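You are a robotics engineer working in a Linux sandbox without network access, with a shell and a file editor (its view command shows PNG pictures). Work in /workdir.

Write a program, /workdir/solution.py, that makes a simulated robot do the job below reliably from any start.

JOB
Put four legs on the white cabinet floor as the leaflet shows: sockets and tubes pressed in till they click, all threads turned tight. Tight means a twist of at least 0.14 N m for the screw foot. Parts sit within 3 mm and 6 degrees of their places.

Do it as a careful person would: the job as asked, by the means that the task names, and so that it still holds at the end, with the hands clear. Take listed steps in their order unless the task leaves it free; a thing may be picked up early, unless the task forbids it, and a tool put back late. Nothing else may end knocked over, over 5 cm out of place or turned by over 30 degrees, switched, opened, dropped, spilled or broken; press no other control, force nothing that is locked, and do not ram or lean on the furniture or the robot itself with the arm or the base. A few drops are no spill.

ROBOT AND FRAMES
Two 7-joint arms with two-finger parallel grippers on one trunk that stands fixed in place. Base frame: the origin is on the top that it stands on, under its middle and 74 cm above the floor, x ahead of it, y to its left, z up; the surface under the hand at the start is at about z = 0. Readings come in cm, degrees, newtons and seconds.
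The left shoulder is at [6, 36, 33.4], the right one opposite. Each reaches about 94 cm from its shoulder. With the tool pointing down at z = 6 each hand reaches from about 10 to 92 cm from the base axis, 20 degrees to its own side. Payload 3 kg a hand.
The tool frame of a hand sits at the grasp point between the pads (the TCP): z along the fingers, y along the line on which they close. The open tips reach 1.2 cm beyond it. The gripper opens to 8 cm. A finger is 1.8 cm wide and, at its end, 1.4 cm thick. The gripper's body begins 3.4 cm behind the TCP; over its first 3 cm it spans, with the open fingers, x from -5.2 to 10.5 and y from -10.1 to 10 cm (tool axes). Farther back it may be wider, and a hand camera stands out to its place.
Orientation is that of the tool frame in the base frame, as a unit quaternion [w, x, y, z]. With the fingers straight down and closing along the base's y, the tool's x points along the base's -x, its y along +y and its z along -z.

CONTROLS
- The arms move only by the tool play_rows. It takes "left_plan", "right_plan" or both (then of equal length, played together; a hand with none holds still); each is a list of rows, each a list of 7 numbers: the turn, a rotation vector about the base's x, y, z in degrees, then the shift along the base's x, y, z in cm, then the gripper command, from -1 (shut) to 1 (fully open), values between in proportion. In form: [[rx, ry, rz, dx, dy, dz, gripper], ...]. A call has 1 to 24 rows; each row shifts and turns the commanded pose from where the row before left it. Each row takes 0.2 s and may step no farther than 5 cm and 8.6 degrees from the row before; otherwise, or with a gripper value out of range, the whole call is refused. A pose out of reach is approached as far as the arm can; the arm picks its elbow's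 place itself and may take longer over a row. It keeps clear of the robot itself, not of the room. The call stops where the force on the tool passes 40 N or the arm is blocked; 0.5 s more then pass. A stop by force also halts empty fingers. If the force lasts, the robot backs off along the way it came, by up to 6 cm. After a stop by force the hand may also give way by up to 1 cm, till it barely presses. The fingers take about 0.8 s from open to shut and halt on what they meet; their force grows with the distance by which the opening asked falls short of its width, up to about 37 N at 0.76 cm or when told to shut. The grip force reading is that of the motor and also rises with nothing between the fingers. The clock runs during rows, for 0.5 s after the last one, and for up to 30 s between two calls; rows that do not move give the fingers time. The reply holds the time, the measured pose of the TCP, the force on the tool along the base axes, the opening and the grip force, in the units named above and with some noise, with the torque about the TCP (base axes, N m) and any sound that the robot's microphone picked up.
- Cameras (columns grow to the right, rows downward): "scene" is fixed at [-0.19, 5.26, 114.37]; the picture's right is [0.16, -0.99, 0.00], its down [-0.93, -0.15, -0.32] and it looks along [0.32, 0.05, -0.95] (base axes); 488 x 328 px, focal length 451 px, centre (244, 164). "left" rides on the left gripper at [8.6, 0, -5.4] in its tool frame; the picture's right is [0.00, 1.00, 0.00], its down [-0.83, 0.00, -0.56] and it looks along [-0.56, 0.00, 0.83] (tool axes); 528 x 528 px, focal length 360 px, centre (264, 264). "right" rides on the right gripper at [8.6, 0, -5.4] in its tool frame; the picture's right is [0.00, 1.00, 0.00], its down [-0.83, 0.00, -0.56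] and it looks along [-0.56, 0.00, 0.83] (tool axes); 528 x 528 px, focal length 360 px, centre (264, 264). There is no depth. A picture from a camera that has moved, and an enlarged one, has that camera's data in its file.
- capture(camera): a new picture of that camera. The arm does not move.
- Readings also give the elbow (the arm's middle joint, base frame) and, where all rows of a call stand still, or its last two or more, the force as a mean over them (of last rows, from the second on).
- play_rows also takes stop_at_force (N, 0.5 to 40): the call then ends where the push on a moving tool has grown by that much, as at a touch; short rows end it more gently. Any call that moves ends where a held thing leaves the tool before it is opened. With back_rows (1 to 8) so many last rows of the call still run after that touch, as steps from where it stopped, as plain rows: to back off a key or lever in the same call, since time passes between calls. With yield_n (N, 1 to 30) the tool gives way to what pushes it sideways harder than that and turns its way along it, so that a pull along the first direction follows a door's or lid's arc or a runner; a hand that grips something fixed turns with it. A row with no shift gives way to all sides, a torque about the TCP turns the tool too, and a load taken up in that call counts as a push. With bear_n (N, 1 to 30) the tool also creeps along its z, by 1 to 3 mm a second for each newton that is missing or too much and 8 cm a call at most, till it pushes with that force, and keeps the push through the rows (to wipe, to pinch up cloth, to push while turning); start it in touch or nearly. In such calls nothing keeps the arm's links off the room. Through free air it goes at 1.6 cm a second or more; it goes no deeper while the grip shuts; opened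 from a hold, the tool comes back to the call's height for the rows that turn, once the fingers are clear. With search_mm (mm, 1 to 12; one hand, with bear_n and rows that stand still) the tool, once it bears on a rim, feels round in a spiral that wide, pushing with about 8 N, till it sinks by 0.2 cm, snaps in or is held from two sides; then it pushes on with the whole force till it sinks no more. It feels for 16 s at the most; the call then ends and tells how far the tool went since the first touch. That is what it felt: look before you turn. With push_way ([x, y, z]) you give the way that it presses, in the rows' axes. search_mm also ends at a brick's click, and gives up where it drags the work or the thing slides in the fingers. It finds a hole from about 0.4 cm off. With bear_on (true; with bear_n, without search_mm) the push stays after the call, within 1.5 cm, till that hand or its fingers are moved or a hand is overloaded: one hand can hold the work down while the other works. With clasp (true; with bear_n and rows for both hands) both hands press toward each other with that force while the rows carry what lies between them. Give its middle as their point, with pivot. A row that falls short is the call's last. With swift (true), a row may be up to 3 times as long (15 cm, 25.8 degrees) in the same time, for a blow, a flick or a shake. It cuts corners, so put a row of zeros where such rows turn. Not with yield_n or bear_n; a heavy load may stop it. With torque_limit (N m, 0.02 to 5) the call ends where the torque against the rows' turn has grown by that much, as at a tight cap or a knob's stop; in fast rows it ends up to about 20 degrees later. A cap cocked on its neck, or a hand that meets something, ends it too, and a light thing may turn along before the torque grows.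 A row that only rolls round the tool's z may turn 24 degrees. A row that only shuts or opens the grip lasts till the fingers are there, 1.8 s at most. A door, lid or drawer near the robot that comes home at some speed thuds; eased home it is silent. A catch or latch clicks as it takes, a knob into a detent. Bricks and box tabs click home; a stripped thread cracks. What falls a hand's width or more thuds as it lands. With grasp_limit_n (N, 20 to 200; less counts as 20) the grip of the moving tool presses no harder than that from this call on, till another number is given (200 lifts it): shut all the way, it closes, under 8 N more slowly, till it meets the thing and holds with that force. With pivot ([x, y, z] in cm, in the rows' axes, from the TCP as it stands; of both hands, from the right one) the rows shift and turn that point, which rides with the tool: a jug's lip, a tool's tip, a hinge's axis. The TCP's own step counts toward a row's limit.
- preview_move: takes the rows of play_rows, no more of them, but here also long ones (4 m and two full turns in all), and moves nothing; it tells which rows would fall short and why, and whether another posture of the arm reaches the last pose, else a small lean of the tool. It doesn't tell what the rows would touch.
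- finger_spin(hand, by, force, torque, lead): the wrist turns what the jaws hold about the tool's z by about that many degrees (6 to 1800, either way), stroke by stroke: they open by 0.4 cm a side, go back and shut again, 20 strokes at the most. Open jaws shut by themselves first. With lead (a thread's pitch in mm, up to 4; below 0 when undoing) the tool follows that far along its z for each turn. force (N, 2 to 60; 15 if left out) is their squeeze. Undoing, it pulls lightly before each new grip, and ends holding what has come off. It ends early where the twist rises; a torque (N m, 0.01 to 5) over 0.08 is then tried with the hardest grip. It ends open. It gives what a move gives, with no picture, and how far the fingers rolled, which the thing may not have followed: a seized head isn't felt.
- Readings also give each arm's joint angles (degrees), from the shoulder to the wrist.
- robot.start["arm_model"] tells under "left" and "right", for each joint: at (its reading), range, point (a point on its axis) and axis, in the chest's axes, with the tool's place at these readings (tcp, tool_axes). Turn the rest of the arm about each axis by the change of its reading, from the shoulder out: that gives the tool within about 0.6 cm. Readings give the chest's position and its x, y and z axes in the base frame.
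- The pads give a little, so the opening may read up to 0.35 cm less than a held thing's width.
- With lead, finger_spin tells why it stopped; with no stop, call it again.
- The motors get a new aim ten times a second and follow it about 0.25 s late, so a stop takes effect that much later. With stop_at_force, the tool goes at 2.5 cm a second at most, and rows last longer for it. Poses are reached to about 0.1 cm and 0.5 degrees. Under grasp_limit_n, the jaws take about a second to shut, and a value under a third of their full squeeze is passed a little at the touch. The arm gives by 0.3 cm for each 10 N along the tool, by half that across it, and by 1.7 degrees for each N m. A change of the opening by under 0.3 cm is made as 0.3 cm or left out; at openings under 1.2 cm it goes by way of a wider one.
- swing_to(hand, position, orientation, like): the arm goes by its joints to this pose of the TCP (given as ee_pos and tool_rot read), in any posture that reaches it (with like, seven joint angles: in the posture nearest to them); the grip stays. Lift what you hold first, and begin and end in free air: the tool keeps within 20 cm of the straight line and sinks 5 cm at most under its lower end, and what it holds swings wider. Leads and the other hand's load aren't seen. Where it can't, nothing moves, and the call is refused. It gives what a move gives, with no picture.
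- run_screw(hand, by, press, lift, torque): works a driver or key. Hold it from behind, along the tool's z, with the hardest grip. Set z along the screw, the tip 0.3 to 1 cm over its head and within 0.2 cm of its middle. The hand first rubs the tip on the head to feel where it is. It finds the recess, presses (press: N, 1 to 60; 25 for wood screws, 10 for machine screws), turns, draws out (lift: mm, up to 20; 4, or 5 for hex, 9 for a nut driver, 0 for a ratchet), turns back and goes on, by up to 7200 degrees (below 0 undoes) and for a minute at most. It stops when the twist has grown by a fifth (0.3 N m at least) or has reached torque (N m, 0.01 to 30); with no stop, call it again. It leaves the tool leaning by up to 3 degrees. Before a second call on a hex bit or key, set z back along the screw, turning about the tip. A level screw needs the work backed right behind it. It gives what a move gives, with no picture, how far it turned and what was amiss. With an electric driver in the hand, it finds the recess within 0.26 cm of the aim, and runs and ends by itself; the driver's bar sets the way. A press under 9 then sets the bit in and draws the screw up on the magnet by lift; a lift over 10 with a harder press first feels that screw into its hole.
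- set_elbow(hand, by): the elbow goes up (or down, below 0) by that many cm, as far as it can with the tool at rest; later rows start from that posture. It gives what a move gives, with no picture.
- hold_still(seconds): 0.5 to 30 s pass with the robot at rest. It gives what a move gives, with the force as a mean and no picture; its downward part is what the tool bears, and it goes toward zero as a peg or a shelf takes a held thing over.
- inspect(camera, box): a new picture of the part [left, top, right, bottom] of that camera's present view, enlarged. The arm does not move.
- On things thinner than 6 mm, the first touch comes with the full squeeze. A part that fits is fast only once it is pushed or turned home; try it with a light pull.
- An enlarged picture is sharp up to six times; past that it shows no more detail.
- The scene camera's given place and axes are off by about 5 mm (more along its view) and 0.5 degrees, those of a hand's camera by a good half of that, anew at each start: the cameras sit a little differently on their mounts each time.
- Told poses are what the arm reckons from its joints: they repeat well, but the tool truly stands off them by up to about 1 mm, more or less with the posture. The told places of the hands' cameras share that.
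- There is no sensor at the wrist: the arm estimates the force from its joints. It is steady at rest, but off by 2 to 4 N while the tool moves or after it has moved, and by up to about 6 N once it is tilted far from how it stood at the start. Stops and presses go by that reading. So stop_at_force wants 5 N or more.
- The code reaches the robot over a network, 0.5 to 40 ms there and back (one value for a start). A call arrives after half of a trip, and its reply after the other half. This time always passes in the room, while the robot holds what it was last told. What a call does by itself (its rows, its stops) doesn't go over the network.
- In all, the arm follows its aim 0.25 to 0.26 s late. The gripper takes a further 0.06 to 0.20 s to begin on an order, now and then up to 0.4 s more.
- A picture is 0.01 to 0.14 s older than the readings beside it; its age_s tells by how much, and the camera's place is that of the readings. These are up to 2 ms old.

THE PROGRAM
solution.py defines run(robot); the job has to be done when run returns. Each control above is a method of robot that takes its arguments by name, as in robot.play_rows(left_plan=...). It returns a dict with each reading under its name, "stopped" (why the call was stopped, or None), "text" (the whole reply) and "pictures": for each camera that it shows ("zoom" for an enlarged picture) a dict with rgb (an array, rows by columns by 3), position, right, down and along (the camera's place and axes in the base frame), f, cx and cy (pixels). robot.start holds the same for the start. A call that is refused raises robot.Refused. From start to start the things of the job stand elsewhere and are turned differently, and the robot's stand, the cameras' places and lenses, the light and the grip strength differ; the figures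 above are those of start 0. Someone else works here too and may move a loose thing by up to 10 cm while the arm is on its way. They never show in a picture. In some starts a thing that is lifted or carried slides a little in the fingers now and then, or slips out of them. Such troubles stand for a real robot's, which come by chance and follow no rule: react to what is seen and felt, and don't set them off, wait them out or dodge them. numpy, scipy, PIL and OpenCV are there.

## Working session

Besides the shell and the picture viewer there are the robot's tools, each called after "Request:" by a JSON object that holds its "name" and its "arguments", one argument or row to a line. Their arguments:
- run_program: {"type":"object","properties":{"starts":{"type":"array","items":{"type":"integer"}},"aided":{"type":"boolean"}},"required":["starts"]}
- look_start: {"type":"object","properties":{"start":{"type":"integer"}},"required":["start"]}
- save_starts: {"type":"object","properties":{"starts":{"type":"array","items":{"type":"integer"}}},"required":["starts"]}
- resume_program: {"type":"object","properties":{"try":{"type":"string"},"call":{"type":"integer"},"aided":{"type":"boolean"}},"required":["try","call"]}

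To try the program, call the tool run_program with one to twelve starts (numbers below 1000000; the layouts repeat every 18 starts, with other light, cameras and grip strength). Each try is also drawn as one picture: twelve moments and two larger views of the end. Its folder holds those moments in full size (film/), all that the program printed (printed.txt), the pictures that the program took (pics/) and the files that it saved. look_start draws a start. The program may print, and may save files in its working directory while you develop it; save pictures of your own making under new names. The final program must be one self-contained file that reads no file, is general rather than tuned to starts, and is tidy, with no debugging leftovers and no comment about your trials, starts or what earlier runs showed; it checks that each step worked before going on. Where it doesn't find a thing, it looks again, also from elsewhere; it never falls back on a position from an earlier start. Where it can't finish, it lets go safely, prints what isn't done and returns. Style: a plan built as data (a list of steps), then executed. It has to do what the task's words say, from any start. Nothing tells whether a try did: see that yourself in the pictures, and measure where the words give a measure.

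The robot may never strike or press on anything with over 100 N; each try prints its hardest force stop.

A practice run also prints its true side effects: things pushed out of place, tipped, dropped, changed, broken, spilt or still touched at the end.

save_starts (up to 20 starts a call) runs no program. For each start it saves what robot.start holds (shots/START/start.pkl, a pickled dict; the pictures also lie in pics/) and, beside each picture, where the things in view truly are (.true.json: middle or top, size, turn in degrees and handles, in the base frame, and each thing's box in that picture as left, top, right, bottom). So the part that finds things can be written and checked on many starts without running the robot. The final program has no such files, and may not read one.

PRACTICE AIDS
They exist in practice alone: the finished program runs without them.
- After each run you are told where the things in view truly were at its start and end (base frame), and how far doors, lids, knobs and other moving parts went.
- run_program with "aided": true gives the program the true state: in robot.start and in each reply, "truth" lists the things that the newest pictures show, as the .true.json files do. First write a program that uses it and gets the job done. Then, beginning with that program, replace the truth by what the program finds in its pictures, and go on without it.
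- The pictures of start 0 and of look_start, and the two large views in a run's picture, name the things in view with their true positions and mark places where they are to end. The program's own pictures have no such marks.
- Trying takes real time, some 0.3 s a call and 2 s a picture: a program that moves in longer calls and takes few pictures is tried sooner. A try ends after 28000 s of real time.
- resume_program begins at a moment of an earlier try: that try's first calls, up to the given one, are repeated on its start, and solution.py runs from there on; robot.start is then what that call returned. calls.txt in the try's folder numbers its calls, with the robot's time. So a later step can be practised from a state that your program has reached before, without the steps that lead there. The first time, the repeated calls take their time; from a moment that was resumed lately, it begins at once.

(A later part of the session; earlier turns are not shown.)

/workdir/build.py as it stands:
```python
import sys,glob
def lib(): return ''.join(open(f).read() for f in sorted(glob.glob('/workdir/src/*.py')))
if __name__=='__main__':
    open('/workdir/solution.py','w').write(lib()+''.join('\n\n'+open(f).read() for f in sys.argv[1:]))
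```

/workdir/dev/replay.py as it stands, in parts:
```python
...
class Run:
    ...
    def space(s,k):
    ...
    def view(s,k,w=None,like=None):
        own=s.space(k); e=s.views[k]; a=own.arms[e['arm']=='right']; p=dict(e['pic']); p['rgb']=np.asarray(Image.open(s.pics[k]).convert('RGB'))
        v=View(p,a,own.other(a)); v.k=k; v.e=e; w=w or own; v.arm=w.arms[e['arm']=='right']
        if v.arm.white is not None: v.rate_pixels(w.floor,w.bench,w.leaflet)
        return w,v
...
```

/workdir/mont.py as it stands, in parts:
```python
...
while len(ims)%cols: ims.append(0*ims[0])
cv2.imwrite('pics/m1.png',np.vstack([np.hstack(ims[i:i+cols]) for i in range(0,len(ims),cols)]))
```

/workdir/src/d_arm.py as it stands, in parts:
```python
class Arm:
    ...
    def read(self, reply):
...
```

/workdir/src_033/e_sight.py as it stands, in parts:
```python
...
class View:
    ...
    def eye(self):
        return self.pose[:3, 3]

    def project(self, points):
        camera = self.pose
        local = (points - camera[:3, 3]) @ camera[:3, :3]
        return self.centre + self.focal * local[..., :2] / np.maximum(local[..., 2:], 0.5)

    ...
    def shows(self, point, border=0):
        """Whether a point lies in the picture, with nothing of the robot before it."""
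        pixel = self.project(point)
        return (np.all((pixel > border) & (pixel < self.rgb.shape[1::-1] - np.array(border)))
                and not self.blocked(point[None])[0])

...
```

Request:
{"name": "run_program", "arguments": {
  "starts": [149,154,156,158,159,160,161,162,163,164,169,173],
  "aided": true
}}

```text
start 149: the program ran to its end; ended at 1555 s after 709 calls; force stops 1, the hardest at 40 N; side effects: none; picture: runs/038_start149/film.png
truly, at the start (base frame, cm): leg socket middle [28.0, 26.5, 3.8], turned -90.0 degrees; leg socket middle [29.8, 44.9, 2.8], turned 6.0 degrees; leg socket middle [18.4, -27.6, 2.8], turned -112.0 degrees; leg socket middle [28.6, -40.3, 2.8], turned 39.0 degrees; leg tube middle [38.4, 33.0, 3.2], turned 87.0 degrees; leg tube middle [22.6, 43.2, 3.2], turned 30.0 degrees; leg tube middle [38.0, -22.5, 5.6], turned -90.0 degrees; leg tube middle [38.0, -33.0, 5.6], turned -90.0 degrees; screw foot middle [42.8, 25.6, 3.8], turned -162.0 degrees; screw foot middle [44.5, 42.9, 3.8], turned -77.0 degrees; screw foot middle [46.7, -22.5, 3.8], turned -90.0 degrees; screw foot middle [49.6, -40.4, 3.8], turned -13.0 degrees; leg leaflet middle [65.5, 2.2, 13.3], turned -93.0 degrees; cabinet floor middle [33.7, 2.0, 2.4], turned -90.0 degrees; leg kit board middle [35.5, 2.0, 1.8], turned -90.0 degrees
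truly, at the end (base frame, cm): leg socket middle [41.2, -9.5, 4.3], turned -90.0 degrees; leg socket middle [41.2, 13.5, 4.3], turned -90.0 degrees; leg socket middle [26.2, -9.5, 4.3], turned -90.0 degrees; leg socket middle [26.2, 13.5, 4.3], turned 90.0 degrees; leg tube middle [26.2, 13.5, 8.3], turned -29.0 degrees; leg tube middle [26.2, -9.5, 8.3], turned 30.0 degrees; leg tube middle [41.2, -9.5, 8.3], turned -75.0 degrees; leg tube middle [41.2, 13.5, 8.3], turned 15.0 degrees; screw foot middle [26.2, 13.5, 11.7], turned -147.0 degrees; screw foot middle [26.2, -9.5, 11.7], turned -137.0 degrees; screw foot middle [41.2, -9.5, 11.7], turned -89.0 degrees; screw foot middle [41.2, 13.5, 11.7], turned 62.0 degrees
All four legs are fitted and tight.

start 154: the program ran to its end; ended at 1639 s after 845 calls; force stops 1, the hardest at 40 N; side effects: none; picture: runs/038_start154/film.png
truly, at the start (base frame, cm): leg socket middle [28.0, 26.5, 3.8], turned -90.0 degrees; leg socket middle [28.0, 37.0, 3.8], turned -90.0 degrees; leg socket middle [26.2, -43.1, 2.0], turned 89.0 degrees; leg socket middle [19.0, -33.1, 2.8], turned -130.0 degrees; leg tube middle [38.0, 26.5, 5.6], turned -90.0 degrees; leg tube middle [26.5, 44.3, 3.2], turned 127.0 degrees; leg tube middle [44.4, -27.1, 3.2], turned -122.0 degrees; leg tube middle [48.5, -40.3, 3.2], turned 80.0 degrees; screw foot middle [46.8, 31.8, 3.8], turned 126.0 degrees; screw foot middle [46.9, 40.9, 3.8], turned -148.0 degrees; screw foot middle [46.4, -19.2, 3.8], turned -1.0 degrees; screw foot middle [39.5, -39.5, 3.8], turned 165.0 degrees; leg leaflet middle [63.7, -0.4, 13.3], turned -90.0 degrees; cabinet floor middle [33.7, 2.0, 2.4], turned -90.0 degrees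; leg kit board middle [35.5, 2.0, 1.8], turned -90.0 degrees
truly, at the end (base frame, cm): leg socket middle [41.2, -9.5, 4.3], turned -90.0 degrees; leg socket middle [41.2, 13.5, 4.3], turned -90.0 degrees; leg socket middle [26.2, 13.5, 4.3], turned 90.0 degrees; leg socket middle [26.2, -9.5, 4.3], turned 90.0 degrees; leg tube middle [41.2, -9.5, 8.3], turned -104.0 degrees; leg tube middle [26.2, 13.5, 8.3], turned -61.0 degrees; leg tube middle [26.2, -9.5, 8.3], turned -61.0 degrees; leg tube middle [41.2, 13.5, 8.3], turned 135.0 degrees; screw foot middle [41.2, 13.5, 11.7], turned 23.0 degrees; screw foot middle [26.2, 13.5, 11.7], turned -117.0 degrees; screw foot middle [41.2, -9.5, 11.7], turned -4.0 degrees; screw foot middle [26.2, -9.5, 11.7], turned -157.0 degrees
Setback in "press in the far right tube": the tube slipped out of the fingers.
Setback in "press in the far right tube": the tube slipped out of the fingers.
All four legs are fitted and tight.

start 156: the program ran to its end; ended at 1582 s after 742 calls; force stops 0; side effects: none; picture: runs/038_start156/film.png
truly, at the start (base frame, cm): leg socket middle [28.0, 36.5, 3.8], turned -90.0 degrees; leg socket middle [28.0, 47.0, 3.8], turned -90.0 degrees; leg socket middle [28.0, -12.5, 3.8], turned -90.0 degrees; leg socket middle [14.4, -19.8, 2.4], turned 152.0 degrees; leg tube middle [38.5, 40.6, 3.2], turned -89.0 degrees; leg tube middle [38.0, 53.9, 3.2], turned -95.0 degrees; leg tube middle [40.0, -8.5, 3.2], turned -94.0 degrees; leg tube middle [40.9, -29.4, 3.2], turned 75.0 degrees; screw foot middle [46.1, 39.6, 3.8], turned 151.0 degrees; screw foot middle [46.6, 54.1, 3.8], turned 179.0 degrees; screw foot middle [46.7, -17.9, 3.8], turned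 111.0 degrees; screw foot middle [47.5, -29.3, 3.8], turned 120.0 degrees; leg leaflet middle [65.3, 13.8, 13.3], turned -91.0 degrees; cabinet floor middle [33.7, 12.0, 2.4], turned -90.0 degrees; leg kit board middle [35.5, 12.0, 1.8], turned -90.0 degrees
truly, at the end (base frame, cm): leg socket middle [41.2, 23.5, 4.3], turned -90.0 degrees; leg socket middle [26.2, 23.5, 4.3], turned -90.0 degrees; leg socket middle [41.2, 0.5, 4.3], turned -90.0 degrees; leg socket middle [26.2, 0.5, 4.3], turned -90.0 degrees; leg tube middle [26.2, 23.5, 8.3], turned -150.0 degrees; leg tube middle [41.2, 23.5, 8.3], turned 49.0 degrees; leg tube middle [26.2, 0.5, 8.3], turned 30.0 degrees; leg tube middle [41.2, 0.5, 8.3], turned -76.0 degrees; screw foot middle [26.2, 0.5, 11.7], turned 107.0 degrees; screw foot middle [41.2, 23.5, 11.7], turned 179.0 degrees; screw foot middle [41.2, 0.5, 11.7], turned 129.0 degrees; screw foot middle [26.2, 23.5, 11.7], turned 165.0 degrees
All four legs are fitted and tight.

start 158: the program ran to its end; ended at 1366 s after 1065 calls; force stops 0; side effects: none; picture: runs/038_start158/film.png
truly, at the start (base frame, cm): leg socket middle [28.0, 36.5, 3.8], turned -90.0 degrees; leg socket middle [40.5, 55.5, 2.8], turned 54.0 degrees; leg socket middle [35.0, -32.1, 2.8], turned -25.0 degrees; leg socket middle [19.5, -23.4, 3.6], turned -7.0 degrees; leg tube middle [38.0, 36.5, 5.6], turned -90.0 degrees; leg tube middle [27.9, 68.6, 1.7], turned 71.0 degrees; leg tube middle [38.0, -12.5, 5.6], turned -90.0 degrees; leg tube middle [51.2, -27.8, 3.2], turned -54.0 degrees; screw foot middle [46.7, 36.5, 3.8], turned -90.0 degrees; screw foot middle [50.6, 51.4, 3.8], turned -4.0 degrees; screw foot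 middle [47.6, -15.6, 3.8], turned 58.0 degrees; screw foot middle [43.8, -33.6, 1.9], turned -179.0 degrees; leg leaflet middle [65.4, 12.9, 13.3], turned -93.0 degrees; cabinet floor middle [33.7, 12.0, 2.4], turned -90.0 degrees; leg kit board middle [35.5, 12.0, 1.8], turned -90.0 degrees
truly, at the end (base frame, cm): leg socket middle [26.2, 23.5, 4.3], turned -90.0 degrees; leg socket middle [41.2, 0.5, 4.3], turned 90.0 degrees; leg socket middle [41.2, 23.5, 4.3], turned -90.0 degrees; leg socket middle [26.2, 0.5, 4.3], turned -90.0 degrees; leg tube middle [41.2, 23.5, 8.3], turned -120.0 degrees; leg tube middle [73.9, 49.6, 1.7], turned -171.0 degrees; leg tube middle [41.2, 0.5, 8.3], turned -74.0 degrees; leg tube middle [26.2, 23.5, 8.3], turned -74.0 degrees; screw foot middle [46.7, 36.5, 3.8], turned -90.0 degrees; screw foot middle [50.6, 51.4, 3.8], turned -4.0 degrees; screw foot middle [47.6, -15.6, 3.8], turned 58.0 degrees; screw foot middle [43.8, -33.6, 1.9], turned -179.0 degrees
Setback in "press in the near right tube": no tube was found.
Setback in "press in the near right tube": no tube was found.
Setback in "press in the near right tube": no tube was found.
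Setback in "press in the near right tube": no tube was found.
Setback in "press in the near right tube": no tube was found.
Setback in "press in the near right tube": no tube was found.
Setback in "press in the near right tube": a tube no longer lies where it was seen.
Not done: press in the near right tube; screw in the far right foot; screw in the far left foot; screw in the near left foot; screw in the near right foot; check the legs.

start 159: the program ran to its end; ended at 1543 s after 733 calls; force stops 2, the hardest at 41 N; side effects: none; picture: runs/038_start159/film.png
truly, at the start (base frame, cm): leg socket middle [28.0, 36.5, 3.8], turned -90.0 degrees; leg socket middle [30.0, 55.2, 2.8], turned 166.0 degrees; leg socket middle [23.8, -13.0, 3.8], turned -2.0 degrees; leg socket middle [21.2, -24.5, 3.5], turned -6.0 degrees; leg tube middle [43.8, 42.2, 3.2], turned 119.0 degrees; leg tube middle [34.0, 69.3, 1.7], turned 121.0 degrees; leg tube middle [39.8, -18.1, 3.2], turned 58.0 degrees; leg tube middle [48.5, -28.3, 3.2], turned 137.0 degrees; screw foot middle [46.7, 36.5, 3.8], turned -90.0 degrees; screw foot middle [49.4, 54.3, 3.8], turned 173.0 degrees; screw foot middle [47.2, -17.6, 3.8], turned -41.0 degrees; screw foot middle [39.3, -28.7, 3.8], turned 90.0 degrees; leg leaflet middle [65.5, 14.3, 13.3], turned -88.0 degrees; cabinet floor middle [33.7, 12.0, 2.4], turned -90.0 degrees; leg kit board middle [35.5, 12.0, 1.8], turned -90.0 degrees
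truly, at the end (base frame, cm): leg socket middle [26.2, 23.5, 4.3], turned -90.0 degrees; leg socket middle [41.2, 23.5, 4.3], turned 90.0 degrees; leg socket middle [41.2, 0.5, 4.3], turned 90.0 degrees; leg socket middle [26.2, 0.5, 4.3], turned -90.0 degrees; leg tube middle [41.2, 23.5, 8.3], turned -78.0 degrees; leg tube middle [26.2, 23.5, 8.3], turned -47.0 degrees; leg tube middle [41.2, 0.5, 8.3], turned 124.0 degrees; screw foot middle [26.2, 0.5, 11.7], turned 179.0 degrees; screw foot middle [41.2, 23.5, 11.7], turned 167.0 degrees; screw foot middle [41.2, 0.5, 11.7], turned -26.0 degrees; screw foot middle [26.2, 23.5, 11.7], turned 108.0 degrees
All four legs are fitted and tight.

start 160: the program ran to its end; ended at 1528 s after 743 calls; force stops 1, the hardest at 40 N; side effects: none; picture: runs/038_start160/film.png
truly, at the start (base frame, cm): leg socket middle [28.0, 36.5, 3.8], turned -90.0 degrees; leg socket middle [28.0, 47.0, 3.8], turned -90.0 degrees; leg socket middle [18.0, -22.4, 2.8], turned 16.0 degrees; leg socket middle [30.8, -29.9, 2.9], turned -7.0 degrees; leg tube middle [38.0, 36.5, 5.6], turned -90.0 degrees; leg tube middle [63.5, 40.2, 1.7], turned 8.0 degrees; leg tube middle [38.0, -12.5, 5.6], turned -90.0 degrees; leg tube middle [39.2, -27.0, 3.2], turned 71.0 degrees; screw foot middle [45.2, 32.4, 3.8], turned -180.0 degrees; screw foot middle [49.2, 51.4, 3.8], turned 174.0 degrees; screw foot middle [46.7, -12.5, 3.8], turned -90.0 degrees; screw foot middle [48.1, -29.7, 3.8], turned 131.0 degrees; leg leaflet middle [65.4, 10.5, 13.3], turned -91.0 degrees
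truly, at the end (base frame, cm): leg socket middle [41.2, 23.5, 4.3], turned -90.0 degrees; leg socket middle [26.2, 0.5, 4.3], turned -90.0 degrees; leg socket middle [26.2, 23.5, 4.3], turned -90.0 degrees; leg socket middle [41.2, 0.5, 4.3], turned -90.0 degrees; leg tube middle [41.2, 23.5, 8.3], turned -120.0 degrees; leg tube middle [41.2, 0.5, 8.3], turned -90.0 degrees; leg tube middle [26.2, 23.5, 8.3], turned -74.0 degrees; screw foot middle [26.2, 23.5, 11.7], turned -149.0 degrees; screw foot middle [26.2, 0.5, 11.7], turned 85.0 degrees; screw foot middle [41.2, 0.5, 11.7], turned -61.0 degrees; screw foot middle [41.2, 23.5, 11.7], turned 130.0 degrees
Setback in "screw in the far left foot": the foot slipped out of the fingers.
All four legs are fitted and tight.

start 161: the program ran to its end; ended at 1540 s after 731 calls; force stops 1, the hardest at 43 N; side effects: none; picture: runs/038_start161/film.png
truly, at the start (base frame, cm): leg socket middle [28.0, 36.5, 3.8], turned -90.0 degrees; leg socket middle [28.0, 47.0, 3.8], turned -90.0 degrees; leg socket middle [24.5, -16.2, 3.5], turned 75.0 degrees; leg socket middle [22.4, -25.7, 3.5], turned -158.0 degrees; leg tube middle [38.0, 36.5, 5.6], turned -90.0 degrees; leg tube middle [46.6, 52.2, 3.2], turned -42.0 degrees; leg tube middle [33.8, -8.2, 3.2], turned 167.0 degrees; leg tube middle [38.0, -23.0, 5.6], turned -90.0 degrees; screw foot middle [46.7, 36.5, 3.8], turned -90.0 degrees; screw foot middle [62.2, 45.2, 2.3], turned 41.0 degrees; screw foot middle [45.7, -19.5, 3.8], turned 62.0 degrees; screw foot middle [41.6, -30.5, 3.8], turned -37.0 degrees; leg leaflet middle [64.5, 12.2, 13.3], turned -89.0 degrees; cabinet floor middle [33.7, 12.0, 2.4], turned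 -90.0 degrees; leg kit board middle [35.5, 12.0, 1.8], turned -90.0 degrees
truly, at the end (base frame, cm): leg socket middle [41.2, 0.5, 4.3], turned -90.0 degrees; leg socket middle [26.2, 23.5, 4.3], turned -90.0 degrees; leg socket middle [41.2, 23.5, 4.3], turned -90.0 degrees; leg socket middle [26.2, 0.5, 4.3], turned 90.0 degrees; leg tube middle [41.2, 23.5, 8.3], turned -120.0 degrees; leg tube middle [26.2, 23.5, 8.3], turned -29.0 degrees; leg tube middle [41.2, 0.5, 8.3], turned -76.0 degrees; screw foot middle [41.2, 23.5, 11.7], turned -89.0 degrees; screw foot middle [26.2, 0.5, 11.7], turned 132.0 degrees; screw foot middle [41.2, 0.5, 11.7], turned 78.0 degrees; screw foot middle [26.2, 23.5, 11.7], turned -37.0 degrees
Setback in "press in the near left tube": a tube no longer lies where it was seen.
All four legs are fitted and tight.

start 162: the program ran to its end; ended at 1392 s after 646 calls; force stops 0; side effects: none; picture: runs/038_start162/film.png
truly, at the start (base frame, cm): leg socket middle [28.0, 36.5, 3.8], turned -90.0 degrees; leg socket middle [30.6, 54.7, 3.6], turned -80.0 degrees; leg socket middle [28.0, -12.5, 3.8], turned -90.0 degrees; leg socket middle [21.6, -31.5, 2.8], turned -142.0 degrees; leg tube middle [39.7, 41.2, 3.2], turned -91.0 degrees; leg tube middle [49.4, 52.1, 3.2], turned -163.0 degrees; leg tube middle [35.3, -8.2, 3.2], turned 72.0 degrees; leg tube middle [38.0, -30.7, 3.2], turned 118.0 degrees; screw foot middle [46.7, 36.5, 3.8], turned -90.0 degrees; screw foot middle [50.4, 44.5, 3.8], turned -137.0 degrees; screw foot middle [49.9, -8.6, 3.8], turned 95.0 degrees; screw foot middle [47.2, -27.0, 3.8], turned 122.0 degrees; leg leaflet middle [65.3, 14.8, 13.3], turned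 -90.0 degrees; cabinet floor middle [33.7, 12.0, 2.4], turned -90.0 degrees; leg kit board middle [35.5, 12.0, 1.8], turned -90.0 degrees
truly, at the end (base frame, cm): leg socket middle [26.2, 23.5, 4.3], turned -90.0 degrees; leg socket middle [41.2, 23.5, 4.3], turned -90.0 degrees; leg socket middle [41.2, 0.5, 4.3], turned -90.0 degrees; leg socket middle [26.2, 0.5, 4.3], turned 90.0 degrees; leg tube middle [26.2, 0.5, 8.3], turned -117.0 degrees; leg tube middle [41.2, 0.5, 8.3], turned -168.0 degrees; leg tube middle [26.2, 23.5, 8.3], turned -67.0 degrees; leg tube middle [41.2, 23.5, 8.3], turned -120.0 degrees; screw foot middle [26.2, 0.5, 11.7], turned -178.0 degrees; screw foot middle [41.2, 23.5, 11.7], turned -121.0 degrees; screw foot middle [41.2, 0.5, 11.7], turned 110.0 degrees; screw foot middle [26.2, 23.5, 11.7], turned 142.0 degrees
All four legs are fitted and tight.

start 163: the program ran to its end; ended at 1516 s after 699 calls; force stops 2, the hardest at 42 N; side effects: none; picture: runs/038_start163/film.png
truly, at the start (base frame, cm): leg socket middle [28.0, 36.5, 3.8], turned -90.0 degrees; leg socket middle [28.0, 47.0, 3.8], turned -90.0 degrees; leg socket middle [31.2, -18.3, 3.5], turned -115.0 degrees; leg socket middle [19.6, -22.7, 2.8], turned 114.0 degrees; leg tube middle [38.0, 36.5, 5.6], turned -90.0 degrees; leg tube middle [46.8, 53.1, 3.2], turned 73.0 degrees; leg tube middle [39.3, -17.3, 3.2], turned 75.0 degrees; leg tube middle [39.9, -27.0, 3.2], turned 86.0 degrees; screw foot middle [49.9, 37.1, 3.8], turned 11.0 degrees; screw foot middle [50.8, 45.8, 3.8], turned 81.0 degrees; screw foot middle [46.1, -9.3, 3.8], turned -10.0 degrees; screw foot middle [61.5, -25.4, 2.3], turned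 -67.0 degrees; leg leaflet middle [65.3, 18.6, 13.3], turned -88.0 degrees; cabinet floor middle [33.7, 12.0, 2.4], turned -90.0 degrees; leg kit board middle [35.5, 12.0, 1.8], turned -90.0 degrees
truly, at the end (base frame, cm): leg socket middle [26.2, 23.5, 4.3], turned -90.0 degrees; leg socket middle [26.2, 0.5, 4.3], turned -90.0 degrees; leg socket middle [41.2, 0.4, 4.3], turned -90.0 degrees; leg socket middle [41.2, 23.4, 4.3], turned 90.0 degrees; leg tube middle [41.2, 0.4, 8.3], turned -165.0 degrees; leg tube middle [26.2, 23.5, 8.3], turned -80.0 degrees; leg tube middle [26.2, 0.5, 8.3], turned -75.0 degrees; leg tube middle [41.2, 23.4, 8.3], turned -166.0 degrees; screw foot middle [26.2, 23.5, 11.7], turned -124.0 degrees; screw foot middle [41.2, 23.4, 11.7], turned 83.0 degrees; screw foot middle [41.2, 0.4, 11.7], turned -26.0 degrees; screw foot middle [26.2, 0.5, 11.7], turned -62.0 degrees
All four legs are fitted and tight.

start 164: the program ran to its end; ended at 1563 s after 748 calls; force stops 0; side effects: none; picture: runs/038_start164/film.png
truly, at the start (base frame, cm): leg socket middle [23.0, 26.5, 3.8], turned -90.0 degrees; leg socket middle [25.6, 44.5, 3.6], turned -88.0 degrees; leg socket middle [24.9, -44.0, 2.0], turned -74.0 degrees; leg socket middle [26.3, -30.7, 3.8], turned 33.0 degrees; leg tube middle [34.9, 30.7, 3.2], turned -144.0 degrees; leg tube middle [16.7, 49.4, 1.7], turned 49.0 degrees; leg tube middle [2.1, -22.6, 1.7], turned -162.0 degrees; leg tube middle [37.8, -30.7, 3.2], turned 157.0 degrees; screw foot middle [41.7, 26.5, 3.8], turned -90.0 degrees; screw foot middle [46.0, 34.0, 3.8], turned -25.0 degrees; screw foot middle [41.7, -22.5, 3.8], turned -90.0 degrees; screw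 foot middle [49.4, -40.1, 1.9], turned 55.0 degrees; leg leaflet middle [60.7, 0.2, 13.3], turned -92.0 degrees; cabinet floor middle [28.7, 2.0, 2.4], turned -90.0 degrees; leg kit board middle [30.5, 2.0, 1.8], turned -90.0 degrees
truly, at the end (base frame, cm): leg socket middle [36.2, 13.5, 4.3], turned -90.0 degrees; leg socket middle [21.2, 13.5, 4.3], turned -90.0 degrees; leg socket middle [21.2, -9.5, 4.3], turned -90.0 degrees; leg socket middle [36.2, -9.5, 4.3], turned 90.0 degrees; leg tube middle [36.2, 13.5, 8.3], turned 87.0 degrees; leg tube middle [21.2, 13.5, 8.3], turned -70.0 degrees; screw foot middle [36.2, 13.5, 11.7], turned -102.0 degrees; screw foot middle [21.2, 13.5, 11.7], turned 51.0 degrees; screw foot middle [36.2, -9.5, 11.7], turned -75.0 degrees; screw foot middle [21.2, -9.5, 11.7], turned -41.0 degrees
All four legs are fitted and tight.

start 169: the program ran to its end; ended at 1595 s after 767 calls; force stops 1, the hardest at 44 N; side effects: none; picture: runs/038_start169/film.png
truly, at the start (base frame, cm): leg socket middle [28.0, 16.5, 3.8], turned -90.0 degrees; leg socket middle [33.4, 34.4, 3.6], turned -105.0 degrees; leg socket middle [19.4, -41.3, 3.6], turned 170.0 degrees; leg socket middle [24.6, -50.6, 3.6], turned 87.0 degrees; leg tube middle [48.7, 22.9, 3.2], turned -89.0 degrees; leg tube middle [38.0, 27.0, 5.6], turned -90.0 degrees; leg tube middle [26.3, -27.7, 3.2], turned -97.0 degrees; leg tube middle [38.0, -43.0, 5.6], turned -90.0 degrees; screw foot middle [45.3, 13.4, 3.8], turned 11.0 degrees; screw foot middle [49.9, -32.9, 3.8], turned -112.0 degrees; screw foot middle [42.4, -50.7, 3.8], turned 14.0 degrees; leg leaflet middle [64.6, -10.1, 13.3], turned -92.0 degrees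; cabinet floor middle [33.7, -8.0, 2.4], turned -90.0 degrees; leg kit board middle [35.5, -8.0, 1.8], turned -90.0 degrees
truly, at the end (base frame, cm): leg socket middle [41.2, -19.5, 4.3], turned -90.0 degrees; leg socket middle [41.2, 3.5, 4.3], turned -90.0 degrees; leg socket middle [26.2, -19.5, 4.3], turned -90.0 degrees; leg socket middle [26.2, 3.5, 4.3], turned 90.0 degrees; leg tube middle [26.2, 3.5, 8.3], turned -61.0 degrees; leg tube middle [41.2, -19.5, 8.3], turned 165.0 degrees; leg tube middle [26.2, -19.5, 8.3], turned 75.0 degrees; leg tube middle [41.2, 3.5, 8.3], turned 14.0 degrees; screw foot middle [26.2, -19.5, 11.7], turned 44.0 degrees; screw foot middle [41.2, -19.5, 11.7], turned -42.0 degrees; screw foot middle [26.2, 3.5, 11.7], turned -85.0 degrees; screw foot middle [41.2, 3.5, 11.7], turned 59.0 degrees
Setback in "screw in the far right foot": the fingers did not close on the foot as planned.
All four legs are fitted and tight.

start 173: the program ran to its end; ended at 1681 s after 768 calls; force stops 0; side effects: none; picture: runs/038_start173/film.png
truly, at the start (base frame, cm): leg socket middle [28.0, 26.5, 3.8], turned -90.0 degrees; leg socket middle [28.0, 37.0, 3.8], turned -90.0 degrees; leg socket middle [36.0, -41.7, 2.8], turned 42.0 degrees; leg socket middle [24.3, -35.5, 3.8], turned -143.0 degrees; leg tube middle [38.0, 26.5, 5.6], turned -90.0 degrees; leg tube middle [27.2, 45.3, 3.2], turned -170.0 degrees; leg tube middle [19.6, -20.2, 3.2], turned 116.0 degrees; leg tube middle [50.3, -48.2, 1.7], turned 107.0 degrees; screw foot middle [47.8, 32.9, 3.8], turned -146.0 degrees; screw foot middle [47.3, 54.7, 2.3], turned 173.0 degrees; screw foot middle [49.9, -26.9, 3.8], turned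 22.0 degrees; screw foot middle [42.1, -30.8, 3.8], turned 93.0 degrees; leg leaflet middle [65.1, 2.4, 13.3], turned -89.0 degrees; cabinet floor middle [33.7, 2.0, 2.4], turned -90.0 degrees; leg kit board middle [35.5, 2.0, 1.8], turned -90.0 degrees
truly, at the end (base frame, cm): leg socket middle [41.2, -9.5, 4.3], turned -90.0 degrees; leg socket middle [26.2, 13.5, 4.3], turned -90.0 degrees; leg socket middle [41.2, 13.5, 4.3], turned 90.0 degrees; leg socket middle [26.2, -9.5, 4.3], turned 90.0 degrees; leg tube middle [41.2, -9.5, 8.3], turned -60.0 degrees; leg tube middle [26.2, 13.5, 8.3], turned -45.0 degrees; leg tube middle [26.2, -9.5, 8.3], turned 39.0 degrees; leg tube middle [41.2, 13.5, 8.3], turned 97.0 degrees; screw foot middle [41.2, -9.5, 11.7], turned -158.0 degrees; screw foot middle [26.2, -9.5, 11.7], turned 155.0 degrees; screw foot middle [41.2, 13.5, 11.7], turned 69.0 degrees; screw foot middle [26.2, 13.5, 11.7], turned 94.0 degrees
Setback in "press in the near right tube": a tube no longer lies where it was seen.
Setback in "press in the near right tube": no free way was found for the left arm.
All four legs are fitted and tight.
```

```bash
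cd /workdir && grep -n "========" runs/038_start158/log.txt; awk '/======== tube \[ 7.5 -11.5/{f=1} f' runs/038_start158/log.txt | cut -c1-200 | head -120
```

```text
55: 212.6  fit_part ======== socket [  7.5 -11.5   0. ] call 172
69: 269.8  fit_part ======== socket [ 7.5 11.5  0. ] call 203
83: 318.9  fit_part ======== socket [-7.5 11.5  0. ] call 234
96: 369.1  fit_part ======== socket [ -7.5 -11.5   0. ] call 267
110: 420.2  fit_part ======== tube [  7.5 -11.5   0. ] call 301
124: 464.5  fit_part ======== tube [ 7.5 11.5  0. ] call 330
137: 517.5  fit_part ======== tube [-7.5 11.5  0. ] call 362
151: 570.4  fit_part ======== tube [ -7.5 -11.5   0. ] call 394
171: 698.2  fit_part ======== tube [ -7.5 -11.5   0. ] call 506
191: 824.4  fit_part ======== tube [ -7.5 -11.5   0. ] call 617
211: 950.4  fit_part ======== tube [ -7.5 -11.5   0. ] call 728
230:1075.5  fit_part ======== tube [ -7.5 -11.5   0. ] call 839
251:1204.4  fit_part ======== tube [ -7.5 -11.5   0. ] call 950
265:1293.2  fit_part ======== tube [ -7.5 -11.5   0. ] call 1024
```

```bash
cd /workdir && sed -n '1,56p;151,172p;250,290p' runs/038_start158/log.txt | cut -c1-200; cat > t1.py <<'E'
exec(open('/workdir/dev/replay.py').read())
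r=Run('038_start158'); last=None
for k,v in enumerate(r.views):
    ts=[t['centre'] for t in v['truth'] if t['name']=='leg tube' and t['centre'][1]>42]
    if ts and ts!=last: print(k,v['by'],v['arm'],v['t'],ts); last=ts
E
python t1.py
```

```text
  71.1   calibrate -> (array([33.72, 11.99,  3.3 ]), 156, np.float64(0.56)) (0.3s cpu)
  71.1   note_parts -> views [1, 2, 3, 4, 5, 6, 7, 8, 9, 10, 11, 12, 13, 14, 15, 16, 17, 18]
            socket [ 19.54 -23.46   3.64] t1 q1.01
            socket [28.   36.57  3.91] t3 q0.96
            socket [ 35.07 -32.23   2.92] t14 q0.90
            socket [40.38 55.47  3.11] t24 q0.88
            tube [37.99 36.55  5.48] t1 q0.80
            tube [ 37.98 -12.54   5.69] t0 q0.76
            foot [46.67 36.46  3.83] t1 q0.75
            foot [ 47.54 -15.48   3.75] t7 q0.71
            foot [ 43.84 -33.57   2.13] t63 q0.71
            tube [ 51.32 -27.78   3.4 ] t90 q0.69
            foot [50.66 51.79  3.96] t13 q0.67
            foot [28.99 67.02  2.19] t6 q0.27 (8.1s cpu)
  71.1   survey 
 121.6    note_parts -> views [19, 20, 21, 22, 23, 24, 25, 26, 27, 28, 29, 30]
            socket [ 19.52 -23.46   3.52] t1 q0.99
            socket [28.09 36.59  3.72] t2 q0.93
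            socket [40.53 55.59  2.84] t23 q0.90
            tube [38.01 36.54  5.41] t0 q0.86
            socket [ 35.05 -32.22   2.9 ] t15 q0.86
            tube [ 38.09 -12.48   5.43] t0 q0.80
            foot [46.73 36.5   3.48] t2 q0.77
            tube [ 51.3  -27.77   3.37] t90 q0.71
            foot [ 47.52 -15.39   3.69] t8 q0.70
            foot [50.86 51.8   3.78] t12 q0.69
            foot [ 43.84 -33.56   2.2 ] t63 q0.67
            foot [29.08 68.04  3.03] t109 q0.26 (6.3s cpu)
 167.5    note_parts -> views [31, 32, 33, 34, 35, 36, 37, 38, 39, 40, 41, 42]
            socket [ 19.51 -23.44   3.56] t1 q0.98
            socket [ 35.05 -32.24   2.84] t15 q0.93
            socket [40.43 55.65  2.68] t23 q0.92
            tube [ 38.04 -12.51   5.42] t0 q0.89
            tube [37.95 36.59  5.52] t0 q0.88
            socket [28.02 36.56  3.83] t2 q0.86
            foot [50.68 51.63  3.71] t5 q0.75
            foot [46.82 36.49  3.29] t3 q0.70
            foot [ 47.65 -15.44   3.74] t6 q0.69
            tube [ 51.34 -27.75   3.32] t92 q0.68
            foot [ 43.84 -33.59   1.98] t64 q0.64 (7.6s cpu)
 212.6    note_parts -> views [43, 44, 45, 46, 47, 48, 49, 50, 51, 52, 53, 54]
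            socket [ 19.54 -23.44   3.57] t1 q0.99
            socket [40.42 55.68  2.75] t23 q0.92
            socket [ 35.06 -32.22   2.93] t14 q0.90
            tube [37.94 36.66  5.44] t0 q0.87
            tube [ 38.06 -12.47   5.41] t1 q0.87
            socket [28.   36.64  3.9 ] t2 q0.86
            foot [46.79 36.5   3.46] t3 q0.73
            tube [ 51.32 -27.78   3.36] t91 q0.73
            foot [50.79 51.75  3.58] t9 q0.72
            foot [ 43.82 -33.5    2.1 ] t64 q0.71
            foot [ 47.77 -15.48   3.8 ] t6 q0.68
            foot [28.89 68.19  2.73] t109 q0.29 (6.5s cpu)
 212.6  take_bearings -> (array([ -6.85, -47.55, -46.7 ]), array([77.79, 69.55,  0.  ])) (38.1s cpu)
 212.6  fit_part ======== socket [  7.5 -11.5   0. ] call 172
 212.6    next_grasp -> left socket [40.42 55.68  2.75] t23 q0.92 fit c1.7 w3.9 z0.9 s0.0 p15 slant19 o6.1 (3.8s cpu)
 570.4  fit_part ======== tube [ -7.5 -11.5   0. ] call 394
 570.4     SETBACK in next_grasp : no tube was found view 89 call 394
 570.4  survey 
 608.4   note_parts -> views [90, 91, 92, 93, 94, 95, 96, 97, 98, 99, 100, 101]
            foot [46.84 36.53  3.41] t4 q0.76
            foot [ 43.84 -33.56   2.03] t63 q0.70
            foot [50.74 51.77  3.9 ] t9 q0.68
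            foot [ 47.52 -15.39   3.73] t8 q0.68
            foot [29.05 68.1   3.17] t110 q0.43 (5.4s cpu)
 651.4   note_parts -> views [102, 103, 104, 105, 106, 107, 108, 109, 110, 111, 112, 113]
            foot [50.59 51.56  4.08] t5 q0.73
            foot [ 43.86 -33.58   2.07] t62 q0.73
            foot [46.65 36.42  3.52] t6 q0.71
            foot [ 47.71 -15.45   3.8 ] t6 q0.65
            foot [29.19 67.75  3.68] t121 q0.26 (4.5s cpu)
 698.2   note_parts -> views [114, 115, 116, 117, 118, 119, 120, 121, 122, 123, 124, 125]
            foot [ 43.87 -33.62   1.98] t65 q0.70
            foot [ 47.55 -15.58   3.72] t4 q0.70
            foot [46.89 36.59  3.56] t5 q0.67
            foot [50.66 51.53  3.82] t3 q0.66 (5.4s cpu)
 698.2  fit_part ======== tube [ -7.5 -11.5   0. ] call 506
 698.2     SETBACK in next_grasp : no tube was found view 125 call 506
            foot [29.09 67.96  3.05] t105 q0.28 (5.1s cpu)
1204.4  fit_part ======== tube [ -7.5 -11.5   0. ] call 950
1204.4     SETBACK in next_grasp : no tube was found view 269 call 950
1204.4  survey 
1247.6   note_parts -> views [270, 271, 272, 273, 274, 275, 276, 277, 278, 279, 280, 281]
            foot [46.74 36.37  3.43] t5 q0.78
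            foot [50.76 51.78  3.66] t10 q0.73
            foot [ 47.56 -15.51   3.8 ] t6 q0.71
            foot [ 43.84 -33.57   2.1 ] t64 q0.70 (6.1s cpu)
1293.2   note_parts -> views [282, 283, 284, 285, 286, 287, 288, 289, 290, 291, 292, 293]
            foot [46.64 36.54  3.68] t3 q0.77
            foot [ 43.83 -33.58   2.  ] t63 q0.72
            foot [ 47.7  -15.54   3.82] t4 q0.72
            foot [50.65 51.57  3.99] t7 q0.70
            tube [27.79 68.38  2.04] t94 q0.41 (6.1s cpu)
1293.2  fit_part ======== tube [ -7.5 -11.5   0. ] call 1024
1293.2    next_grasp -> left tube [27.79 68.38  2.04] t94 q0.41 ASIDE c9.2 w3.4 z2.0 s0.0 p-45 slant49 o8.0 (2.8s cpu)
1309.0    recognise -> (np.False_, [294, 295], 'tube [27.93 68.66  1.72] t91 q0.73', 'err [0.03 0.06 0.02] tilt 90.9/90', 'last 0.75') (0.4s cpu)
1320.3    recognise -> (np.True_, [294, 295, 296], 'tube [27.83 68.69  1.74] t91 q0.53', 'err [-0.07  0.09  0.04] tilt 91.2/90', 'last 0.49') (0.7s cpu)
1320.3   pick_up left tube [27.83 68.69  1.74] t91 q0.53 ASIDE c11.9 w3.0 z-3.2 s-0.0 p-105 slant14 o7.6
1328.4    shut o2.93
1331.7   pick_up -> o2.93 (0.0s cpu)
1331.7   lay_aside 
1337.7     look_at_load -> SLID v297 moved 1.22 hold [-3.25  0.    1.58] axis [-0.91  0.02  0.42] q0.44 err [-0.89 -0.47 -0.3 ] tilt 100.0/89 (0.4s cpu)
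1340.4     look_at_load -> v298 moved 0.01 hold [-3.25  0.    1.58] axis [-0.91  0.02  0.42] q0.39 err [-0.9  -0.57 -0.36] tilt 90.1/80 (0.4s cpu)
1345.4    . play_r [5] [62.91 57.87  1.81] F [-1.7  0.3  3. ] o2.93 ['stopped in row 9 (left hand): felt']
1345.4    let go tube [66.   55.99  1.76] t90 q0.53 tool [62.91 57.87  1.81]
1349.8   lay_aside ->  (1.4s cpu)
1349.8    next_grasp -> left tube [66.   55.99  1.76] t90 q0.53 fit c4.6 w3.4 z3.1 s0.0 p-60 slant30 o5.6 (0.5s cpu)
1355.4    recognise -> (np.False_, [299, 300], 'tube [66.89 56.43  1.75] t91 q0.50', 'err [-0.01 -0.07  0.05] tilt 91.2/90', 'last 0.53') (0.4s cpu)
1360.7     SETBACK in recognise : a tube no longer lies where it was seen view 301 call 1064
1360.7  END cpu 204 views 302
0 view_from left 14.5 [[27.9, 68.6, 1.7]]
297 look_at_load left 1337.7 [[67.1, 56.3, 7.3]]
298 look_at_load left 1340.4 [[66.9, 56.6, 7.8]]
299 look_closely left 1352.6 [[66.9, 56.5, 1.7]]
301 reach_for left 1360.7 [[73.9, 49.6, 1.7]]
```

```bash
cd /workdir && cat > t1.py <<'E'
exec(open('/workdir/dev/replay.py').read())
r=Run('038_start158'); w=r.space(90); P=np.array([27.9,68.6,1.7]); ims=[]
for k in list(range(1,19))+list(range(90,114)):
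    _,v=r.view(k,w)
    if not v.shows(P,10): continue
    c=v.project(P).astype(int); pad=lambda a:cv2.resize(cv2.copyMakeBorder(a,70,70,70,70,0)[c[1]:c[1]+140,c[0]:c[0]+140],(260,260))
    a=pad(v.rgb.clip(0,255).astype(np.uint8)); f=pad(np.stack([127+127*v.filling,127+127*v.filling,255*v.telling],-1).astype(np.uint8))
    cv2.putText(a,'v%d'%k,(4,16),0,0.6,(255,255,0),2); ims.append(np.vstack([a,f])); print(k,v.eye.round())
while len(ims)%6: ims.append(0*ims[0])
cv2.imwrite('pics/m1.png',np.vstack([np.hstack(ims[i:i+6]) for i in range(0,len(ims),6)])[...,::-1])
E
python t1.py
```

```text
2 [50. 40. 51.]
3 [56. 50. 51.]
4 [34. 38. 46.]
5 [24. 40. 51.]
97 [48. 38. 53.]
100 [26. 42. 52.]
106 [24. 34. 58.]
```

View /workdir/pics/m1.png

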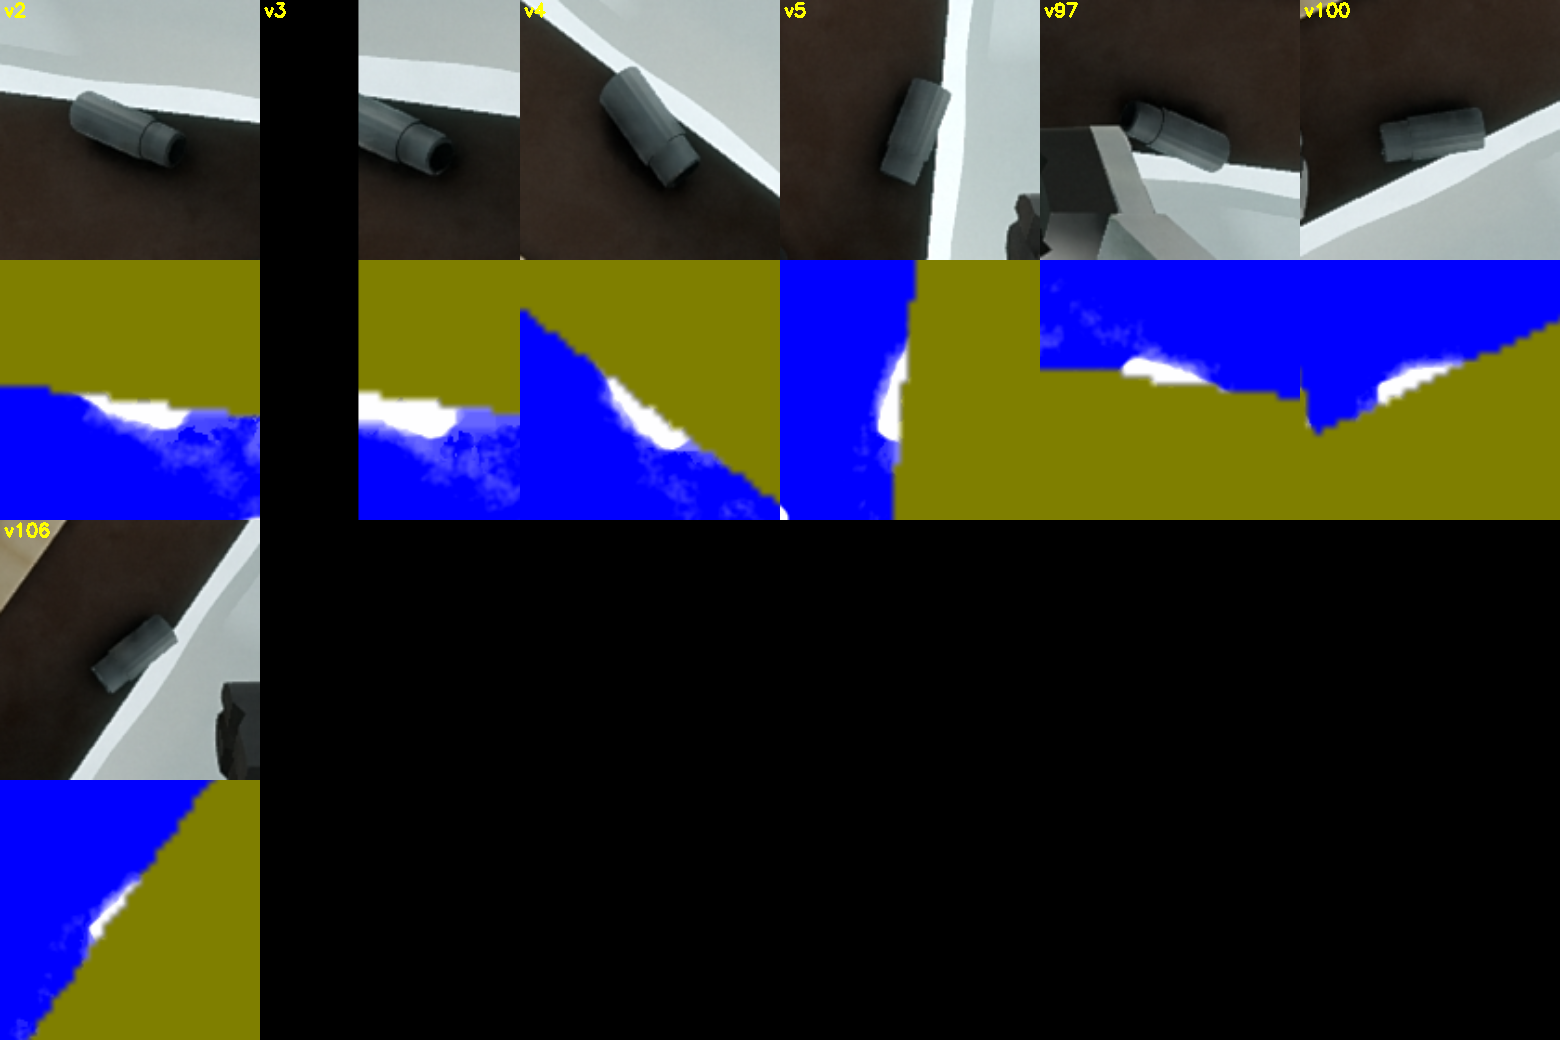

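```bash
cd /workdir && for f in runs/03[128]_start*/log.txt; do n=${f#*start}; n=${n%/*}; echo "$((n%18)) $n $(grep -m1 calibrate $f | grep -o '\[.*\]') $(grep -m1 'take_bearings ->' $f | sed 's/.*-> //; s/array//g')"; done | sort -n
```

```text
0 126 [33.7 , 12.03,  3.3 ] (([ -7.87, -47.52, -46.7 ]), ([77.26, 71.08,  0.  ])) (12.8s cpu)
0 162 [33.77, 12.06,  3.3 ] (([ -7.8 , -47.49, -46.7 ]), ([77.85, 71.62,  0.  ])) (16.9s cpu)
1 109 [33.83, 12.04,  3.3 ] (([ -7.26, -47.52, -46.7 ]), ([76.93, 71.12,  0.  ])) (13.3s cpu)
1 163 [33.73, 11.95,  3.3 ] (([ -7.84, -47.6 , -46.7 ]), ([77.79, 71.5 ,  0.  ])) (15.4s cpu)
2 110 [28.72,  1.96,  3.3 ] (([-10.83, -57.59, -46.7 ]), ([72.78, 59.99,  0.  ])) (15.3s cpu)
2 128 [28.73,  2.04,  3.3 ] (([-12.3 , -57.49, -46.7 ]), ([72.26, 61.56,  0.  ])) (11.8s cpu)
2 164 [28.68,  2.07,  3.3 ] (([-12.94, -57.52, -46.7 ]), ([72.8 , 61.65,  0.  ])) (18.1s cpu)
3 129 [33.71, 12.02,  3.3 ] (([ -7.34, -47.51, -46.7 ]), ([77.76, 71.06,  0.  ])) (11.2s cpu)
4 130 [33.68, 12.12,  3.3 ] (([ -7.98, -47.49, -46.7 ]), ([77.84, 71.24,  0.  ])) (11.2s cpu)
5 131 [33.76,  2.03,  3.3 ] (([ -7.75, -57.47, -46.7 ]), ([77.77, 61.54,  0.  ])) (10.6s cpu)
5 149 [33.71,  2.04,  3.3 ] (([ -7.87, -57.51, -46.7 ]), ([77.79, 61.61,  0.  ])) (15.1s cpu)
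6 114 [33.68,  7.02,  3.3 ] (([ -7.42, -52.55, -46.7 ]), ([77.27, 66.58,  0.  ])) (12.9s cpu)
7 115 [33.72, -7.98,  3.3 ] (([ -7.78, -67.49, -46.7 ]), ([77.23, 51.02,  0.  ])) (13.5s cpu)
7 169 [33.69, -7.95,  3.3 ] (([ -7.32, -67.45, -46.7 ]), ([76.69, 51.55,  0.  ])) (15.4s cpu)
8 134 [33.71,  2.12,  3.3 ] (([ -7.83, -57.4 , -46.7 ]), ([77.24, 61.15,  0.  ])) (11.1s cpu)
9 117 [33.69,  2.07,  3.3 ] (([ -7.83, -57.45, -46.7 ]), ([77.22, 61.08,  0.  ])) (14.3s cpu)
9 135 [33.76,  2.02,  3.3 ] (([ -7.78, -57.51, -46.7 ]), ([77.3 , 61.05,  0.  ])) (12.7s cpu)
10 136 [33.74,  2.1 ,  3.3 ] (([ -7.8 , -57.42, -46.7 ]), ([77.28, 61.13,  0.  ])) (12.5s cpu)
10 154 [33.66,  2.03,  3.3 ] (([ -7.88, -57.5 , -46.7 ]), ([77.19, 61.55,  0.  ])) (15.4s cpu)
11 119 [33.75,  2.02,  3.3 ] (([ -6.77, -58.  , -46.7 ]), ([77.78, 61.03,  0.  ])) (13.5s cpu)
11 137 [33.68,  2.06,  3.3 ] (([ -7.93, -57.52, -46.7 ]), ([77.78, 61.64,  0.  ])) (11.4s cpu)
11 173 [33.69,  1.99,  3.3 ] (([ -7.87, -57.55, -46.7 ]), ([77.74, 61.03,  0.  ])) (16.9s cpu)
12 120 [33.65, 12.1 ,  3.3 ] (([ -7.87, -47.41, -46.7 ]), ([77.67, 71.62,  0.  ])) (13.7s cpu)
12 138 [33.67, 12.1 ,  3.3 ] (([ -6.37, -47.43, -46.7 ]), ([77.71, 71.12,  0.  ])) (12.0s cpu)
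12 156 [33.69, 12.12,  3.3 ] (([ -6.31, -47.38, -46.7 ]), ([77.69, 71.62,  0.  ])) (14.1s cpu)
13 121 [33.78,  2.  ,  3.3 ] (([ -7.79, -57.55, -46.7 ]), ([77.34, 61.05,  0.  ])) (14.5s cpu)
14 122 [33.71, 11.95,  3.3 ] (([ -5.92, -47.64, -46.7 ]), ([77.83, 71.04,  0.  ])) (13.8s cpu)
14 158 [33.72, 11.99,  3.3 ] (([ -6.85, -47.55, -46.7 ]), ([77.79, 69.55,  0.  ])) (38.1s cpu)
15 123 [33.72, 12.08,  3.3 ] (([ -7.86, -47.48, -46.7 ]), ([77.81, 71.14,  0.  ])) (15.1s cpu)
15 159 [33.73, 11.95,  3.3 ] (([ -6.36, -47.61, -46.7 ]), ([77.81, 70.5 ,  0.  ])) (15.4s cpu)
16 142 [33.67, 12.04,  3.3 ] (([ -7.93, -47.53, -46.7 ]), ([76.77, 71.11,  0.  ])) (10.0s cpu)
16 160 [33.69, 12.05,  3.3 ] (([ -7.86, -47.49, -46.7 ]), ([77.74, 71.58,  0.  ])) (14.5s cpu)
17 125 [33.79, 12.03,  3.3 ] (([ -4.26, -47.5 , -46.7 ]), ([77.85, 70.08,  0.  ])) (13.0s cpu)
17 161 [33.71, 11.97,  3.3 ] (([ -7.83, -47.56, -46.7 ]), ([77.75, 69.5 ,  0.  ])) (13.4s cpu)
```

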